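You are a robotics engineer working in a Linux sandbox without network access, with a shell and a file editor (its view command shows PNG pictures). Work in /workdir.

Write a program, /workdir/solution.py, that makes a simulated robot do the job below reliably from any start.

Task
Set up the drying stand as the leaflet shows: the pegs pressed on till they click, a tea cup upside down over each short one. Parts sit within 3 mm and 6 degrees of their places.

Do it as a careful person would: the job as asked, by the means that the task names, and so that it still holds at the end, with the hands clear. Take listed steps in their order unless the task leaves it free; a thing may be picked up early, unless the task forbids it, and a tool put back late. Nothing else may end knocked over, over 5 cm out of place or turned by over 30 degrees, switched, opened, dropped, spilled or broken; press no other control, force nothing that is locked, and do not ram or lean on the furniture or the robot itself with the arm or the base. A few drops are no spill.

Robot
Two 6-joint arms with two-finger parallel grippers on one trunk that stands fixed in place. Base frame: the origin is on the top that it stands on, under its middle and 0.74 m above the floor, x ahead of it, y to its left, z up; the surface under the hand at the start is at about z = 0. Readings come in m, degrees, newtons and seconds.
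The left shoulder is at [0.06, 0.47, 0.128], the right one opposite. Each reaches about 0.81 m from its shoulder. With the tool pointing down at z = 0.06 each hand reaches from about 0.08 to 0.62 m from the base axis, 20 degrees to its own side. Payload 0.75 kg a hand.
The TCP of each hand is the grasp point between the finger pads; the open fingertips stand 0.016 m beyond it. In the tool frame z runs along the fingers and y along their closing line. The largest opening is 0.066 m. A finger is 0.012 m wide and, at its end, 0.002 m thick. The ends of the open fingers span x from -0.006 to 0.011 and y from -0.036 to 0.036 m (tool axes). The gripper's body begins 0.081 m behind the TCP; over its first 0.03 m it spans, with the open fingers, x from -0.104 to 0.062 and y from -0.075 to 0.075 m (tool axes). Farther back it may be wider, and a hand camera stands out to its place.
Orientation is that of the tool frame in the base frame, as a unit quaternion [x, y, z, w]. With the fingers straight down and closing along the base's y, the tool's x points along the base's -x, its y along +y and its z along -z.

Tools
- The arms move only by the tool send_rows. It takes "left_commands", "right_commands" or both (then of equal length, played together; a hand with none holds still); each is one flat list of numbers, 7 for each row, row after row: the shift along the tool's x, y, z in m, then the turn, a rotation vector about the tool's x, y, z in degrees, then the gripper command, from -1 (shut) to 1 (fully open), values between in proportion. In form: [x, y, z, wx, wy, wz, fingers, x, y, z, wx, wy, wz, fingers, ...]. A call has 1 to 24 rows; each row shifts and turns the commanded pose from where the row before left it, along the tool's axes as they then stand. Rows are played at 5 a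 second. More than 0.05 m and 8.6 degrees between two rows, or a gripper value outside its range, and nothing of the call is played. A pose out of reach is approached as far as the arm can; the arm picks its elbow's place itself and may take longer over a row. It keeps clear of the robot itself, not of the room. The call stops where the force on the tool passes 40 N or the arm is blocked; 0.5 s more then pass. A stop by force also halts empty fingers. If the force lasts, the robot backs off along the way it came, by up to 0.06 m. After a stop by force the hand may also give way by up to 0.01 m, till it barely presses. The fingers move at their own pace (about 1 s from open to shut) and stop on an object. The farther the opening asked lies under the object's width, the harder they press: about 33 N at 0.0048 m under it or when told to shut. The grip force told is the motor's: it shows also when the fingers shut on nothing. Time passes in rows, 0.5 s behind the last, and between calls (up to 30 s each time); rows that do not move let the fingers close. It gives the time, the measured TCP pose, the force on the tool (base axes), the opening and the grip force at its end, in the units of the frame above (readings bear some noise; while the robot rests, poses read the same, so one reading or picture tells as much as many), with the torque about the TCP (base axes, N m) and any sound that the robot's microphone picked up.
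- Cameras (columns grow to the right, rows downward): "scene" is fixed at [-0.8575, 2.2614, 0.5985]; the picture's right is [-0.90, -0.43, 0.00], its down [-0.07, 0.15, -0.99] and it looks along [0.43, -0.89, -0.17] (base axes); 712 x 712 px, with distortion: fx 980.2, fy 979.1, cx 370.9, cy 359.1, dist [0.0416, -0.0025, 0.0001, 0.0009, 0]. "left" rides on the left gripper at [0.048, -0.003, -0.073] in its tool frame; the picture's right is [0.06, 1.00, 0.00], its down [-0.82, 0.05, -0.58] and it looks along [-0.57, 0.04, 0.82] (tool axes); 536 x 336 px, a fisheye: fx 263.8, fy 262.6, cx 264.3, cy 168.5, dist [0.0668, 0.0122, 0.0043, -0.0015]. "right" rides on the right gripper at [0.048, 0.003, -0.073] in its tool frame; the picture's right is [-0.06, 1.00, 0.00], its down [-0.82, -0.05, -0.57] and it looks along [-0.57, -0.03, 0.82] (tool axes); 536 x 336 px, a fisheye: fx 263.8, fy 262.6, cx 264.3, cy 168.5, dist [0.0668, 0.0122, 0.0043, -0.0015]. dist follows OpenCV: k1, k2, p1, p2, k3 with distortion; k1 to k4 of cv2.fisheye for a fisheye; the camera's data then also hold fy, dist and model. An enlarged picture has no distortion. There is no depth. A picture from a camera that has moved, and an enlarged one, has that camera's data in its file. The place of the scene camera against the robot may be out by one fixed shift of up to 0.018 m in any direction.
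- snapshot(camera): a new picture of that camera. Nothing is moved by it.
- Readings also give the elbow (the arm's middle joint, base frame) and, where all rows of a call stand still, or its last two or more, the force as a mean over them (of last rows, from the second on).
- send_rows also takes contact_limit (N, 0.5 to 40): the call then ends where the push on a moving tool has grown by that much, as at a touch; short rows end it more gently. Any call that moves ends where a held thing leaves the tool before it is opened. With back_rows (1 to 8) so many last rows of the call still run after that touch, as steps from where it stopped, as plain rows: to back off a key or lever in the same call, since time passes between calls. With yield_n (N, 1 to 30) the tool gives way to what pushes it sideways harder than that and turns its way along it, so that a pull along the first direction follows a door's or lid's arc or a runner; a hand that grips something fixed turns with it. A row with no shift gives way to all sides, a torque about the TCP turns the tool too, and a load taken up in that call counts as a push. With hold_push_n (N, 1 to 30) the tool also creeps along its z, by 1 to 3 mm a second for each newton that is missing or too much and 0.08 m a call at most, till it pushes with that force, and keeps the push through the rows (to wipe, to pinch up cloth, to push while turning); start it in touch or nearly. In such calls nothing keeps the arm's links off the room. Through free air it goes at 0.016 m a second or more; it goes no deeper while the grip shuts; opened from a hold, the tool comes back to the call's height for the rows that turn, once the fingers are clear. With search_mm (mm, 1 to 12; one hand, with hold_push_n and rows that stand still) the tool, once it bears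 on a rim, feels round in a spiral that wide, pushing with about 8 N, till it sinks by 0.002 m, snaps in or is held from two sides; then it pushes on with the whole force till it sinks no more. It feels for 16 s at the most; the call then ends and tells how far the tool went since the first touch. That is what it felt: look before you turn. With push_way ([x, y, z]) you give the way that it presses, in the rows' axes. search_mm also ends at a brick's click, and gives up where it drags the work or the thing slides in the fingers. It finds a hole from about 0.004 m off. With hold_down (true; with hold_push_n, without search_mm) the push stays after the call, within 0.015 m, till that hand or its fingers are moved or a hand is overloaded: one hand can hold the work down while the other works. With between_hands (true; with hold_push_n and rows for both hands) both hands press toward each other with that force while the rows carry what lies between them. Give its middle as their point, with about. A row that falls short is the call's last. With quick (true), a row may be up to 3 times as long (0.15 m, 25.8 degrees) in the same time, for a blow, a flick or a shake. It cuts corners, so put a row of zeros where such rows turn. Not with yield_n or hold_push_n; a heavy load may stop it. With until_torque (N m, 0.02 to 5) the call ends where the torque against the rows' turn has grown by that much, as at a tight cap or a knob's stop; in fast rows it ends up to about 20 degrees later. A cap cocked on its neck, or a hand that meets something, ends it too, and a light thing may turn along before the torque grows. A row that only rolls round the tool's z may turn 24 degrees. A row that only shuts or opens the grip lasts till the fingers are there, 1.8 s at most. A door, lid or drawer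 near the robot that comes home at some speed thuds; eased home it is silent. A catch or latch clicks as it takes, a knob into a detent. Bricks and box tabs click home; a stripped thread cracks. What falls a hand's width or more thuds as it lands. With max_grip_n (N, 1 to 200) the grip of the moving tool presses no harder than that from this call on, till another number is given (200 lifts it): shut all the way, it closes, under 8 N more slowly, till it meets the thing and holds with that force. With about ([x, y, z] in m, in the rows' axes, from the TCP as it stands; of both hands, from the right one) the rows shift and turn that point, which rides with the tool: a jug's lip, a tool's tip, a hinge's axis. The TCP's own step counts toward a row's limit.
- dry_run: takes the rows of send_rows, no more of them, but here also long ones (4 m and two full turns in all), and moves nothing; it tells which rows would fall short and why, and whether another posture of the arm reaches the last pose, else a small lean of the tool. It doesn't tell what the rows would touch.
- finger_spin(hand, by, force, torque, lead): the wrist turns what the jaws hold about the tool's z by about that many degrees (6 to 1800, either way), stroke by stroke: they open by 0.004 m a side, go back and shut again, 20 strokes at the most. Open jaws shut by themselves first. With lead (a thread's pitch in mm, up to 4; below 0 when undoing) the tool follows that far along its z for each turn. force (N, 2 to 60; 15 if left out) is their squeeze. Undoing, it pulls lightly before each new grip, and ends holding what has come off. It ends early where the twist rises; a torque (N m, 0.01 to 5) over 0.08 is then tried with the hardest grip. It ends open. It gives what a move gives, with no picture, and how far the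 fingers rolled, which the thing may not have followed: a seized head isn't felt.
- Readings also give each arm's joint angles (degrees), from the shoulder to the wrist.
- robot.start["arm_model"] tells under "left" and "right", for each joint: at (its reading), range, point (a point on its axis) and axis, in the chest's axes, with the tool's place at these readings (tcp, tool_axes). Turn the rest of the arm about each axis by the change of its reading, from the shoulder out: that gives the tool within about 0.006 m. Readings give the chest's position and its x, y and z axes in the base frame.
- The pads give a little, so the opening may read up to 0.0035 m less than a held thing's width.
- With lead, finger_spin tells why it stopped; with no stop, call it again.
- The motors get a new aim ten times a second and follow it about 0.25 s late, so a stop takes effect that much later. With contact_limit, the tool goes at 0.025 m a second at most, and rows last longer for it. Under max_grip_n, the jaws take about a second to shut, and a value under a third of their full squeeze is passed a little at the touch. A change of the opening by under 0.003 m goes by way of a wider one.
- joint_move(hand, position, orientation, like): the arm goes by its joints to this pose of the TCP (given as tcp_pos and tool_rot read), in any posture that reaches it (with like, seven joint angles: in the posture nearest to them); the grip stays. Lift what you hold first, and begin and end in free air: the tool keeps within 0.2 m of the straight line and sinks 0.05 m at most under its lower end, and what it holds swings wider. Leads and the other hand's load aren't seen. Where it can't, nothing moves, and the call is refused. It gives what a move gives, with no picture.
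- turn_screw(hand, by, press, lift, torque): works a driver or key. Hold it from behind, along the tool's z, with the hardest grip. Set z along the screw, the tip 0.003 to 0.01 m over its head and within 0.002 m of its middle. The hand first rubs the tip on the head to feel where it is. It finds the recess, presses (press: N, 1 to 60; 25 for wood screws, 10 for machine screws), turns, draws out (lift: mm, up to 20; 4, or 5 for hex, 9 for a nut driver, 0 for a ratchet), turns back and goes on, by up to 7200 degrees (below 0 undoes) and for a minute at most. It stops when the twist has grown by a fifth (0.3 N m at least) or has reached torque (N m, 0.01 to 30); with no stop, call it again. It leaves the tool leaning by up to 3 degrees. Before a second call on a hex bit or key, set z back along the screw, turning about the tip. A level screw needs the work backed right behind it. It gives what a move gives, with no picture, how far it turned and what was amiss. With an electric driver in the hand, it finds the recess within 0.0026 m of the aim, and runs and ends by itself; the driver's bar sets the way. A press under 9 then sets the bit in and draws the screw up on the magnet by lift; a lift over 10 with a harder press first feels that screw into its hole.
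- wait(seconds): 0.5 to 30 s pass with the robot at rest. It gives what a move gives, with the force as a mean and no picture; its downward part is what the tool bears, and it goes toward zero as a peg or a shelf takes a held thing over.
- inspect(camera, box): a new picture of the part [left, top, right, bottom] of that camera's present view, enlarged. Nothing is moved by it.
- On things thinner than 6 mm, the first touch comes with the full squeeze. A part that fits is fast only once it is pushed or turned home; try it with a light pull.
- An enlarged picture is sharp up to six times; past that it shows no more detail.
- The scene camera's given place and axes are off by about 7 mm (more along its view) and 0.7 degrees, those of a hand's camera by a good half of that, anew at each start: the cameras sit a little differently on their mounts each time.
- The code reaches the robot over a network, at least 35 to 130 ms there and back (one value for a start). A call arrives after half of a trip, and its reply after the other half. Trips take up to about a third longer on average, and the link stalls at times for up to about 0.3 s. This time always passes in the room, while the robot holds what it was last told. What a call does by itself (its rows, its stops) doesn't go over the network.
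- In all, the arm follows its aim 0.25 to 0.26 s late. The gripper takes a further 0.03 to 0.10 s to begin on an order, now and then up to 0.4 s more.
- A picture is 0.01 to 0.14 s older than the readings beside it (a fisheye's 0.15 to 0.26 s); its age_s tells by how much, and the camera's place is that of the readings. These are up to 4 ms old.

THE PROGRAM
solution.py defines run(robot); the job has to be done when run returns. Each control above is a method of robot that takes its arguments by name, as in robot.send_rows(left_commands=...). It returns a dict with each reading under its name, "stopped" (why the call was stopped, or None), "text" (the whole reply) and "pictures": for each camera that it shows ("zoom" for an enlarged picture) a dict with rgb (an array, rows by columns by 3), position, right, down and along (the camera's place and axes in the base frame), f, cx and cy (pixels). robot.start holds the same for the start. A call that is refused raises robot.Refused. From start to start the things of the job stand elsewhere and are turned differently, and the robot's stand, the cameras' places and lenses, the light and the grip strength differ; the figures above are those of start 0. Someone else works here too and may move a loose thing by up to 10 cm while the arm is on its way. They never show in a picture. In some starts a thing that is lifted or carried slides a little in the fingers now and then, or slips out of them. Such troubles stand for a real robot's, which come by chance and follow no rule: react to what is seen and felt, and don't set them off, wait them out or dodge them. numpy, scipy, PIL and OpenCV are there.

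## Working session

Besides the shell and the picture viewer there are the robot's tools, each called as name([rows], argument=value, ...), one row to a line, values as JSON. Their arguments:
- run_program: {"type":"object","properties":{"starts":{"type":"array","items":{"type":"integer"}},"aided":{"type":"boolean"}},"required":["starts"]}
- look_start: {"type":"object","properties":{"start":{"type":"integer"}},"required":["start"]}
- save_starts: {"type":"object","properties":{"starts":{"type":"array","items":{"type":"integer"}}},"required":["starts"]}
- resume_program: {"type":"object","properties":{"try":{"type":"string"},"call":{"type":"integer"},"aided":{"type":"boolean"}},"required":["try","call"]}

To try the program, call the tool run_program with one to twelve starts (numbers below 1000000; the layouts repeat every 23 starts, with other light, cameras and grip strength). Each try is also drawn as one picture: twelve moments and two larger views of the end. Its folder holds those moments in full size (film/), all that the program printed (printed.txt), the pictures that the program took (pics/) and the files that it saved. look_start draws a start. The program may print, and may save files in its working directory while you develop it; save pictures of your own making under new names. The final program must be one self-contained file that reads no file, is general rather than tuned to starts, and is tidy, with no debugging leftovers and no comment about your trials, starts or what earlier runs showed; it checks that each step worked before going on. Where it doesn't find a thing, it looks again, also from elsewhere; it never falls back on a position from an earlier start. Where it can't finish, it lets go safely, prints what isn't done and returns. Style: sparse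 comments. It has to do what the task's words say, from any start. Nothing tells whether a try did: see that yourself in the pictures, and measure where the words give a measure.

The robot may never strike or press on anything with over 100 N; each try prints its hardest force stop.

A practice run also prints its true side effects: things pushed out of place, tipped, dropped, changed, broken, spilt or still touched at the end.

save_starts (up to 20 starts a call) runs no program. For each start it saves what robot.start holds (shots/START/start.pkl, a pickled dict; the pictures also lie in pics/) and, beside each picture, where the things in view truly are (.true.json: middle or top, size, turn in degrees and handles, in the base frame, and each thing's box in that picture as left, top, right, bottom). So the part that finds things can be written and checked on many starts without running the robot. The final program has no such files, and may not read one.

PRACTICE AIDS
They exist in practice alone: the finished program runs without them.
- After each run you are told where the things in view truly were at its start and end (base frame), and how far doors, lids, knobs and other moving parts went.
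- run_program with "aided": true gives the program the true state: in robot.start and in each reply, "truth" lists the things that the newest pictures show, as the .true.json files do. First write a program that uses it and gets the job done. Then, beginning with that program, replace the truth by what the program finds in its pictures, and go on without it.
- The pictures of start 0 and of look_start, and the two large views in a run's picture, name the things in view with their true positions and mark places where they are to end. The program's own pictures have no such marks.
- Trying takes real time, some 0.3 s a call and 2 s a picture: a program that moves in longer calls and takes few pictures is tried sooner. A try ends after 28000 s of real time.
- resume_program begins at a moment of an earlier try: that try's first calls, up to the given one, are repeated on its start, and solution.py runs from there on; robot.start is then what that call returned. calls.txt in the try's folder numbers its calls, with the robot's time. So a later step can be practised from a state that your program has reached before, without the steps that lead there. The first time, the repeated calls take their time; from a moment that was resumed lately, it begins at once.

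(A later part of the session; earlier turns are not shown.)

run_program(starts=[131,132,133,136,137,139,141,143,144,145,146,147])

```text
start 131: the program ran to its end; ended at 700 s after 367 calls; force stops 0; side effects: none; picture: runs/027_start131/film.png
truly, at the start (base frame, m): 
truly, at the end (base frame, m): stone slab middle [0.34, -0.139, 0.016], turned -86.0 degrees; small tea cup middle [0.379, -0.018, 0.05], turned 167.0 degrees; saucer hoop middle [0.295, -0.085, 0.058], turned -86.0 degrees; small tea cup middle [0.385, -0.097, 0.05], turned 65.0 degrees; saucer hoop middle [0.292, -0.049, 0.058], turned -86.0 degrees; small tea cup middle [0.394, -0.253, 0.05], turned -76.0 degrees; saucer hoop middle [0.297, -0.122, 0.058], turned -86.0 degrees; small tea cup middle [0.39, -0.174, 0.05], turned -117.0 degrees; saucer hoop middle [0.29, -0.014, 0.058], turned -86.0 degrees; spoon holder middle [0.301, -0.187, 0.055], turned 94.0 degrees; teal divider middle [0.301, -0.187, 0.068], turned 4.0 degrees; tall flask peg middle [0.307, -0.262, 0.076], turned -28.0 degrees; clear housing middle [0.338, 0.345, 0.049], turned 90.0 degrees; clear housing middle [0.243, 0.345, 0.049], turned 90.0 degrees; flow knob middle [0.238, 0.435, 0.013], turned -90.0 degrees; yellow drain cap middle [0.238, 0.495, 0.011], turned -90.0 degrees
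The drying stand is set up.
real 1016 s, cpu 61 s, 198 MB

start 132: the program ran to its end; ended at 1036 s after 539 calls; force stops 0; side effects: none; picture: runs/027_start132/film.png
truly, at the start (base frame, m): 
truly, at the end (base frame, m): stone slab middle [0.385, -0.087, 0.016], turned -88.0 degrees; small tea cup middle [0.437, -0.202, 0.05], turned 93.0 degrees; saucer hoop middle [0.342, -0.033, 0.058], turned 92.0 degrees; small tea cup middle [0.43, 0.032, 0.05], turned -26.0 degrees; saucer hoop middle [0.343, -0.068, 0.058], turned 92.0 degrees; small tea cup middle [0.432, -0.046, 0.05], turned -66.0 degrees; saucer hoop middle [0.339, 0.039, 0.058], turned 91.0 degrees; small tea cup middle [0.434, -0.124, 0.05], turned -34.0 degrees; saucer hoop middle [0.341, 0.004, 0.058], turned -89.0 degrees; spoon holder middle [0.344, -0.135, 0.055], turned -88.0 degrees; teal divider middle [0.344, -0.135, 0.068], turned 2.0 degrees; tall flask peg middle [0.347, -0.21, 0.075], turned 72.0 degrees; clear housing middle [0.243, 0.445, 0.049], turned 90.0 degrees; clear housing middle [0.338, 0.445, 0.049], turned 90.0 degrees; swan neck spout middle [0.286, 0.36, 0.078], turned 0.0 degrees; clear housing middle [0.433, 0.445, 0.049], turned 90.0 degrees
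MISSED short peg [ 1.3 -2.3 12.1 -0.5 -0.5 -0.4] 
Looking again: the short peg is no longer where it was
Looking again: the right arm didn't get there: stopped in row 8 (right hand): the held thing left the tool; the commanded pose is now the measured one
MISSED hoop [ 0.4 -0.8  6.5 -0.5 -0.  -0. ] 
The drying stand is set up.
real 1478 s, cpu 85 s, 231 MB

start 133: the program ran to its end; ended at 863 s after 439 calls; force stops 0; side effects: none; picture: runs/027_start133/film.png
truly, at the start (base frame, m): 
truly, at the end (base frame, m): stone slab middle [0.363, -0.082, 0.016], turned -90.0 degrees; small tea cup middle [0.41, -0.12, 0.05], turned 111.0 degrees; saucer hoop middle [0.321, -0.063, 0.058], turned 90.0 degrees; small tea cup middle [0.411, 0.034, 0.05], turned -67.0 degrees; saucer hoop middle [0.32, -0.026, 0.058], turned 90.0 degrees; small tea cup middle [0.411, -0.198, 0.05], turned 75.0 degrees; saucer hoop middle [0.321, 0.01, 0.058], turned 90.0 degrees; small tea cup middle [0.41, -0.044, 0.05], turned 84.0 degrees; saucer hoop middle [0.321, 0.046, 0.058], turned 90.0 degrees; spoon holder middle [0.32, -0.129, 0.055], turned 90.0 degrees; teal divider middle [0.32, -0.129, 0.068], turned 0.0 degrees; tall flask peg middle [0.321, -0.204, 0.075], turned 16.0 degrees; clear housing middle [0.338, 0.395, 0.049], turned 90.0 degrees; clear housing middle [0.243, 0.395, 0.049], turned 90.0 degrees; clear housing middle [0.433, 0.395, 0.049], turned 90.0 degrees; swan neck spout middle [0.286, 0.31, 0.078], turned 0.0 degrees
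Looking again: the short peg is no longer where it was
MISSED hoop [ 0.  -0.9  6.3 -0.4 -0.1  0.2] 
MISSED divider [-0.1 -1.4 61.1 -0.5  0.6 -0. ] 
The drying stand is set up.
real 1274 s, cpu 72 s, 237 MB

start 136: the program ran to its end; ended at 739 s after 408 calls; force stops 0; side effects: none; picture: runs/027_start136/film.png
truly, at the start (base frame, m): 
truly, at the end (base frame, m): stone slab middle [0.405, -0.14, 0.016], turned -90.0 degrees; small tea cup middle [0.454, -0.257, 0.05], turned -83.0 degrees; saucer hoop middle [0.363, -0.047, 0.058], turned 90.0 degrees; small tea cup middle [0.454, -0.178, 0.05], turned -47.0 degrees; saucer hoop middle [0.363, -0.12, 0.058], turned -90.0 degrees; small tea cup middle [0.453, -0.1, 0.05], turned 112.0 degrees; saucer hoop middle [0.363, -0.012, 0.058], turned 90.0 degrees; small tea cup middle [0.454, -0.022, 0.05], turned -28.0 degrees; saucer hoop middle [0.363, -0.083, 0.058], turned -90.0 degrees; spoon holder middle [0.364, -0.185, 0.055], turned 90.0 degrees; teal divider middle [0.363, -0.185, 0.068], turned 0.0 degrees; tall flask peg middle [0.363, -0.262, 0.075], turned -154.0 degrees; clear housing middle [0.338, 0.345, 0.049], turned 90.0 degrees; clear housing middle [0.243, 0.345, 0.049], turned 90.0 degrees; flow knob middle [0.238, 0.435, 0.013], turned -90.0 degrees; yellow drain cap middle [0.238, 0.495, 0.011], turned -90.0 degrees
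MISSED short peg [ 1.6  0.9 11.7  0.8 -0.4 -0.5] 
MISSED cup [ 0.6  0.3  5.9  0.4 -0.1 -0. ] 
The drying stand is set up.
real 1091 s, cpu 60 s, 203 MB

start 137: the program ran to its end; ended at 733 s after 400 calls; force stops 0; side effects: none; picture: runs/027_start137/film.png
truly, at the start (base frame, m): 
truly, at the end (base frame, m): stone slab middle [0.387, -0.115, 0.016], turned -91.0 degrees; small tea cup middle [0.433, -0.232, 0.05], turned -72.0 degrees; saucer hoop middle [0.346, -0.023, 0.058], turned -91.0 degrees; small tea cup middle [0.435, -0.076, 0.05], turned 147.0 degrees; saucer hoop middle [0.346, -0.058, 0.058], turned 89.0 degrees; small tea cup middle [0.436, 0.001, 0.05], turned -53.0 degrees; saucer hoop middle [0.345, -0.094, 0.058], turned 90.0 degrees; small tea cup middle [0.434, -0.153, 0.05], turned 3.0 degrees; saucer hoop middle [0.346, 0.014, 0.058], turned -91.0 degrees; spoon holder middle [0.345, -0.16, 0.055], turned 89.0 degrees; teal divider middle [0.345, -0.159, 0.068], turned -1.0 degrees; tall flask peg middle [0.344, -0.236, 0.076], turned -34.0 degrees; clear housing middle [0.338, 0.395, 0.049], turned 90.0 degrees; clear housing middle [0.243, 0.395, 0.049], turned 90.0 degrees; swan neck spout middle [0.286, 0.31, 0.078], turned 0.0 degrees; clear housing middle [0.433, 0.395, 0.049], turned 90.0 degrees
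The drying stand is set up.
real 1088 s, cpu 63 s, 199 MB

start 139: the program ran to its end; ended at 747 s after 413 calls; force stops 0; side effects: none; picture: runs/027_start139/film.png
truly, at the start (base frame, m): stone slab middle [0.387, -0.123, 0.016], turned -89.0 degrees; small tea cup middle [0.333, -0.367, 0.03], turned 104.0 degrees; saucer hoop middle [0.406, 0.25, 0.038], turned -92.0 degrees; small tea cup middle [0.278, -0.48, 0.03], turned 100.0 degrees; saucer hoop middle [0.331, 0.108, 0.038], turned -70.0 degrees; small tea cup middle [0.49, -0.359, 0.03], turned 73.0 degrees; saucer hoop middle [0.575, 0.157, 0.038], turned -110.0 degrees; small tea cup middle [0.447, -0.438, 0.03], turned 87.0 degrees; saucer hoop middle [0.43, 0.073, 0.038], turned -105.0 degrees; spoon holder middle [0.308, -0.579, 0.035], turned -42.0 degrees; teal divider middle [0.25, 0.167, 0.05], turned -54.0 degrees; short peg middle [0.178, 0.008, 0.024], turned -89.0 degrees; short peg middle [0.237, -0.203, 0.024], turned 98.0 degrees; short peg middle [0.12, -0.168, 0.024], turned 40.0 degrees; short peg middle [0.222, 0.078, 0.024], turned 51.0 degrees; tall flask peg middle [0.081, -0.325, 0.055], turned -109.0 degrees
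truly, at the end (base frame, m): stone slab middle [0.387, -0.123, 0.016], turned -89.0 degrees; small tea cup middle [0.434, -0.006, 0.05], turned -27.0 degrees; saucer hoop middle [0.345, -0.103, 0.058], turned 91.0 degrees; small tea cup middle [0.437, -0.239, 0.05], turned 124.0 degrees; saucer hoop middle [0.344, -0.031, 0.058], turned -89.0 degrees; small tea cup middle [0.436, -0.161, 0.05], turned -38.0 degrees; saucer hoop middle [0.344, 0.005, 0.058], turned 91.0 degrees; small tea cup middle [0.434, -0.083, 0.05], turned 144.0 degrees; saucer hoop middle [0.345, -0.068, 0.058], turned -89.0 degrees; spoon holder middle [0.345, -0.169, 0.055], turned 91.0 degrees; teal divider middle [0.345, -0.169, 0.068], turned 1.0 degrees; tall flask peg middle [0.347, -0.246, 0.075], turned -112.0 degrees; clear housing middle [0.338, 0.395, 0.049], turned 90.0 degrees; clear housing middle [0.243, 0.395, 0.049], turned 90.0 degrees; clear housing middle [0.433, 0.395, 0.049], turned 90.0 degrees; swan neck spout middle [0.286, 0.31, 0.078], turned 0.0 degrees
MISSED hoop [ 0.3 -0.1  5.2 -0.2  0.   0.4] 
The drying stand is set up.
real 1149 s, cpu 72 s, 198 MB

start 141: the program ran to its end; ended at 888 s after 472 calls; force stops 0; side effects: none; picture: runs/027_start141/film.png
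truly, at the start (base frame, m): 
truly, at the end (base frame, m): stone slab middle [0.388, -0.095, 0.016], turned -85.0 degrees; small tea cup middle [0.426, 0.026, 0.05], turned -150.0 degrees; saucer hoop middle [0.335, 0.029, 0.058], turned 95.0 degrees; small tea cup middle [0.445, -0.207, 0.05], turned -38.0 degrees; saucer hoop middle [0.344, -0.078, 0.058], turned 95.0 degrees; small tea cup middle [0.43, -0.053, 0.05], turned 118.0 degrees; saucer hoop middle [0.338, -0.007, 0.058], turned 95.0 degrees; small tea cup middle [0.439, -0.13, 0.05], turned -95.0 degrees; saucer hoop middle [0.342, -0.043, 0.058], turned 95.0 degrees; spoon holder middle [0.35, -0.145, 0.055], turned -85.0 degrees; teal divider middle [0.35, -0.144, 0.068], turned -176.0 degrees; tall flask peg middle [0.356, -0.22, 0.076], turned -171.0 degrees; clear housing middle [0.338, 0.445, 0.049], turned 90.0 degrees; clear housing middle [0.243, 0.445, 0.049], turned 90.0 degrees; swan neck spout middle [0.286, 0.36, 0.078], turned 0.0 degrees; clear housing middle [0.433, 0.445, 0.049], turned 90.0 degrees
Looking again: the cup is no longer where it was
MISSED spoon holder [-0.9  1.3  9.3  0.9 -0.3  0.2] 
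MISSED divider [ 1.2 -2.9 63.6 -1.2  0.2  0.3] 
The drying stand is set up.
real 1317 s, cpu 73 s, 211 MB

start 143: the program ran to its end; ended at 690 s after 389 calls; force stops 0; side effects: none; picture: runs/027_start143/film.png
truly, at the start (base frame, m): 
truly, at the end (base frame, m): stone slab middle [0.349, -0.177, 0.016], turned -88.0 degrees; small tea cup middle [0.393, -0.059, 0.05], turned 18.0 degrees; saucer hoop middle [0.303, -0.051, 0.058], turned 92.0 degrees; small tea cup middle [0.401, -0.292, 0.05], turned 176.0 degrees; saucer hoop middle [0.305, -0.087, 0.058], turned -88.0 degrees; small tea cup middle [0.396, -0.136, 0.05], turned 70.0 degrees; saucer hoop middle [0.307, -0.159, 0.058], turned -89.0 degrees; small tea cup middle [0.398, -0.215, 0.05], turned 163.0 degrees; saucer hoop middle [0.306, -0.123, 0.058], turned -89.0 degrees; spoon holder middle [0.308, -0.224, 0.055], turned 92.0 degrees; teal divider middle [0.308, -0.225, 0.068], turned 2.0 degrees; tall flask peg middle [0.31, -0.3, 0.075], turned 54.0 degrees; clear housing middle [0.338, 0.345, 0.049], turned 90.0 degrees; clear housing middle [0.243, 0.345, 0.049], turned 90.0 degrees; flow knob middle [0.238, 0.435, 0.013], turned -90.0 degrees; yellow drain cap middle [0.238, 0.495, 0.011], turned -90.0 degrees
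MISSED hoop [-2.  -1.3  5.  -0.3 -0.   0.2] 
MISSED tall peg [ 1.   0.7 11.9  0.3 -0.7  0.1] 
The drying stand is set up.
real 991 s, cpu 59 s, 199 MB

start 144: the program ran to its end; ended at 928 s after 487 calls; force stops 0; side effects: none; picture: runs/027_start144/film.png
truly, at the start (base frame, m): 
truly, at the end (base frame, m): stone slab middle [0.377, -0.032, 0.016], turned -86.0 degrees; small tea cup middle [0.421, 0.011, 0.05], turned 133.0 degrees; saucer hoop middle [0.334, -0.015, 0.058], turned 94.0 degrees; small tea cup middle [0.416, 0.088, 0.05], turned -133.0 degrees; saucer hoop middle [0.331, 0.021, 0.058], turned 94.0 degrees; small tea cup middle [0.431, -0.146, 0.05], turned 147.0 degrees; saucer hoop middle [0.326, 0.093, 0.058], turned 93.0 degrees; small tea cup middle [0.427, -0.067, 0.05], turned 114.0 degrees; saucer hoop middle [0.329, 0.057, 0.058], turned -87.0 degrees; spoon holder middle [0.337, -0.081, 0.055], turned -86.0 degrees; teal divider middle [0.337, -0.081, 0.068], turned 4.0 degrees; tall flask peg middle [0.342, -0.157, 0.075], turned -179.0 degrees; clear housing middle [0.338, 0.445, 0.049], turned 90.0 degrees; clear housing middle [0.243, 0.445, 0.049], turned 90.0 degrees; swan neck spout middle [0.286, 0.36, 0.078], turned 0.0 degrees; clear housing middle [0.433, 0.445, 0.049], turned 90.0 degrees
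MISSED short peg [ 2.2  2.1 11.5  0.8 -0.4 -0. ] 
Looking again: the cup is no longer where it was
MISSED hoop [ 0.7  0.3  5.  -0.1 -0.2 -0.1] 
MISSED hoop [ 0.2  0.5  4.5  0.1  0.2 -0.3] 
MISSED hoop [ 0.4 -1.   4.6 -0.3 -0.1 -0.3] 
The drying stand is set up.
real 1380 s, cpu 71 s, 208 MB

start 145: the program ran to its end; ended at 823 s after 455 calls; force stops 0; side effects: none; picture: runs/027_start145/film.png
truly, at the start (base frame, m): stone slab middle [0.4, -0.179, 0.016], turned -88.0 degrees; small tea cup middle [0.339, -0.389, 0.03], turned 76.0 degrees; saucer hoop middle [0.345, 0.144, 0.038], turned -125.0 degrees; small tea cup middle [0.326, -0.494, 0.03], turned 76.0 degrees; saucer hoop middle [0.347, 0.075, 0.038], turned -86.0 degrees; small tea cup middle [0.448, -0.415, 0.03], turned 82.0 degrees; saucer hoop middle [0.555, 0.14, 0.038], turned -65.0 degrees; small tea cup middle [0.463, -0.509, 0.03], turned 107.0 degrees; saucer hoop middle [0.451, 0.059, 0.038], turned -103.0 degrees; spoon holder middle [0.214, -0.484, 0.035], turned -95.0 degrees; teal divider middle [0.256, 0.031, 0.05], turned -61.0 degrees; short peg middle [0.276, 0.181, 0.024], turned 6.0 degrees; short peg middle [0.207, -0.37, 0.024], turned 160.0 degrees; short peg middle [0.239, -0.267, 0.024], turned -120.0 degrees; short peg middle [0.25, -0.132, 0.024], turned 26.0 degrees; tall flask peg middle [0.126, 0.023, 0.055], turned -5.0 degrees
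truly, at the end (base frame, m): stone slab middle [0.4, -0.179, 0.016], turned -88.0 degrees; small tea cup middle [0.447, -0.138, 0.05], turned -137.0 degrees; saucer hoop middle [0.357, -0.124, 0.058], turned 92.0 degrees; small tea cup middle [0.445, -0.059, 0.05], turned 21.0 degrees; saucer hoop middle [0.358, -0.16, 0.058], turned -89.0 degrees; small tea cup middle [0.45, -0.216, 0.05], turned 114.0 degrees; saucer hoop middle [0.356, -0.088, 0.058], turned -89.0 degrees; small tea cup middle [0.452, -0.293, 0.05], turned 159.0 degrees; saucer hoop middle [0.355, -0.052, 0.058], turned -89.0 degrees; spoon holder middle [0.36, -0.226, 0.055], turned 92.0 degrees; teal divider middle [0.359, -0.226, 0.068], turned 2.0 degrees; tall flask peg middle [0.362, -0.302, 0.075], turned 96.0 degrees; clear housing middle [0.243, 0.345, 0.049], turned 90.0 degrees; swan neck spout middle [0.286, 0.26, 0.078], turned 0.0 degrees
MISSED short peg [ 0.3  1.1 11.7  0.3 -0.5  0. ] 
MISSED short peg [-1.6  0.4 11.7  0.1  0.2  0.3] 
Looking again: the cup is no longer where it was
MISSED spoon holder [-0.1 -1.5  7.1 -0.2 -0.2 -0.3] 
The drying stand is set up.
real 1261 s, cpu 70 s, 208 MB

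start 146: the program ran to its end; ended at 1454 s after 672 calls; force stops 0; side effects: none; picture: runs/027_start146/film.png
truly, at the start (base frame, m): 
truly, at the end (base frame, m): stone slab middle [0.386, -0.076, 0.016], turned -92.0 degrees; small tea cup middle [0.431, -0.195, 0.05], turned 129.0 degrees; saucer hoop middle [0.347, 0.016, 0.058], turned 88.0 degrees; small tea cup middle [0.435, -0.038, 0.05], turned 131.0 degrees; saucer hoop middle [0.346, -0.019, 0.058], turned 88.0 degrees; small tea cup middle [0.432, -0.117, 0.05], turned 138.0 degrees; saucer hoop middle [0.344, -0.055, 0.058], turned 89.0 degrees; small tea cup middle [0.438, 0.039, 0.05], turned -47.0 degrees; saucer hoop middle [0.348, 0.052, 0.058], turned -92.0 degrees; spoon holder middle [0.612, -0.3, 0.03], turned 88.0 degrees; teal divider middle [0.115, 0.106, 0.05], turned -125.0 degrees; tall flask peg middle [0.341, -0.197, 0.075], turned 174.0 degrees; clear housing middle [0.338, 0.445, 0.049], turned 90.0 degrees; clear housing middle [0.243, 0.445, 0.049], turned 90.0 degrees; swan neck spout middle [0.286, 0.36, 0.078], turned 0.0 degrees; clear housing middle [0.433, 0.445, 0.049], turned 90.0 degrees
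Looking again: the short peg is no longer where it was
MISSED hoop [-0.9  0.5  6.2 -0.1 -0.1 -0.1] 
Looking again: the right arm didn't get there: stopped in row 1 (right hand): the held thing left the tool; the commanded pose is now the measured one
Looking again: a spoon holder has not been found
Looking again: a spoon holder has not been found
MISSED tall peg [-1.2 -0.3 10.9 -0.1 -0.   0.1] 
Not in place: 1 x spoon holder, 1 x divider
real 1962 s, cpu 183 s, 269 MB

start 147: the program ran to its end; ended at 833 s after 424 calls; force stops 0; side effects: none; picture: runs/027_start147/film.png
truly, at the start (base frame, m): stone slab middle [0.372, -0.108, 0.016], turned -89.0 degrees; small tea cup middle [0.347, -0.32, 0.03], turned 91.0 degrees; saucer hoop middle [0.265, 0.182, 0.038], turned -54.0 degrees; small tea cup middle [0.337, -0.413, 0.03], turned 81.0 degrees; saucer hoop middle [0.331, 0.083, 0.038], turned -99.0 degrees; small tea cup middle [0.549, -0.303, 0.03], turned 126.0 degrees; saucer hoop middle [0.439, 0.267, 0.038], turned -94.0 degrees; small tea cup middle [0.462, -0.351, 0.03], turned 108.0 degrees; saucer hoop middle [0.449, 0.212, 0.038], turned -91.0 degrees; spoon holder middle [0.524, -0.517, 0.035], turned -115.0 degrees; teal divider middle [0.189, 0.07, 0.05], turned -124.0 degrees; short peg middle [0.433, 0.143, 0.024], turned -103.0 degrees; short peg middle [0.054, -0.124, 0.024], turned -159.0 degrees; short peg middle [0.155, -0.261, 0.024], turned -63.0 degrees; short peg middle [0.173, -0.344, 0.024], turned -147.0 degrees; tall flask peg middle [0.23, -0.507, 0.055], turned -110.0 degrees
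truly, at the end (base frame, m): stone slab middle [0.372, -0.108, 0.016], turned -89.0 degrees; small tea cup middle [0.422, -0.224, 0.05], turned -94.0 degrees; saucer hoop middle [0.329, -0.089, 0.058], turned -89.0 degrees; small tea cup middle [0.419, -0.146, 0.05], turned -78.0 degrees; saucer hoop middle [0.329, -0.053, 0.058], turned -89.0 degrees; small tea cup middle [0.418, -0.068, 0.05], turned -174.0 degrees; saucer hoop middle [0.327, 0.019, 0.058], turned 91.0 degrees; small tea cup middle [0.418, 0.009, 0.05], turned -63.0 degrees; saucer hoop middle [0.328, -0.016, 0.058], turned -89.0 degrees; spoon holder middle [0.331, -0.155, 0.055], turned -89.0 degrees; teal divider middle [0.33, -0.155, 0.068], turned 1.0 degrees; tall flask peg middle [0.331, -0.231, 0.075], turned 15.0 degrees; clear housing middle [0.338, 0.445, 0.049], turned 90.0 degrees; clear housing middle [0.243, 0.445, 0.049], turned 90.0 degrees; swan neck spout middle [0.286, 0.36, 0.078], turned 0.0 degrees; clear housing middle [0.433, 0.445, 0.049], turned 90.0 degrees
Looking again: the short peg is no longer where it was
The drying stand is set up.
real 1232 s, cpu 71 s, 249 MB
```

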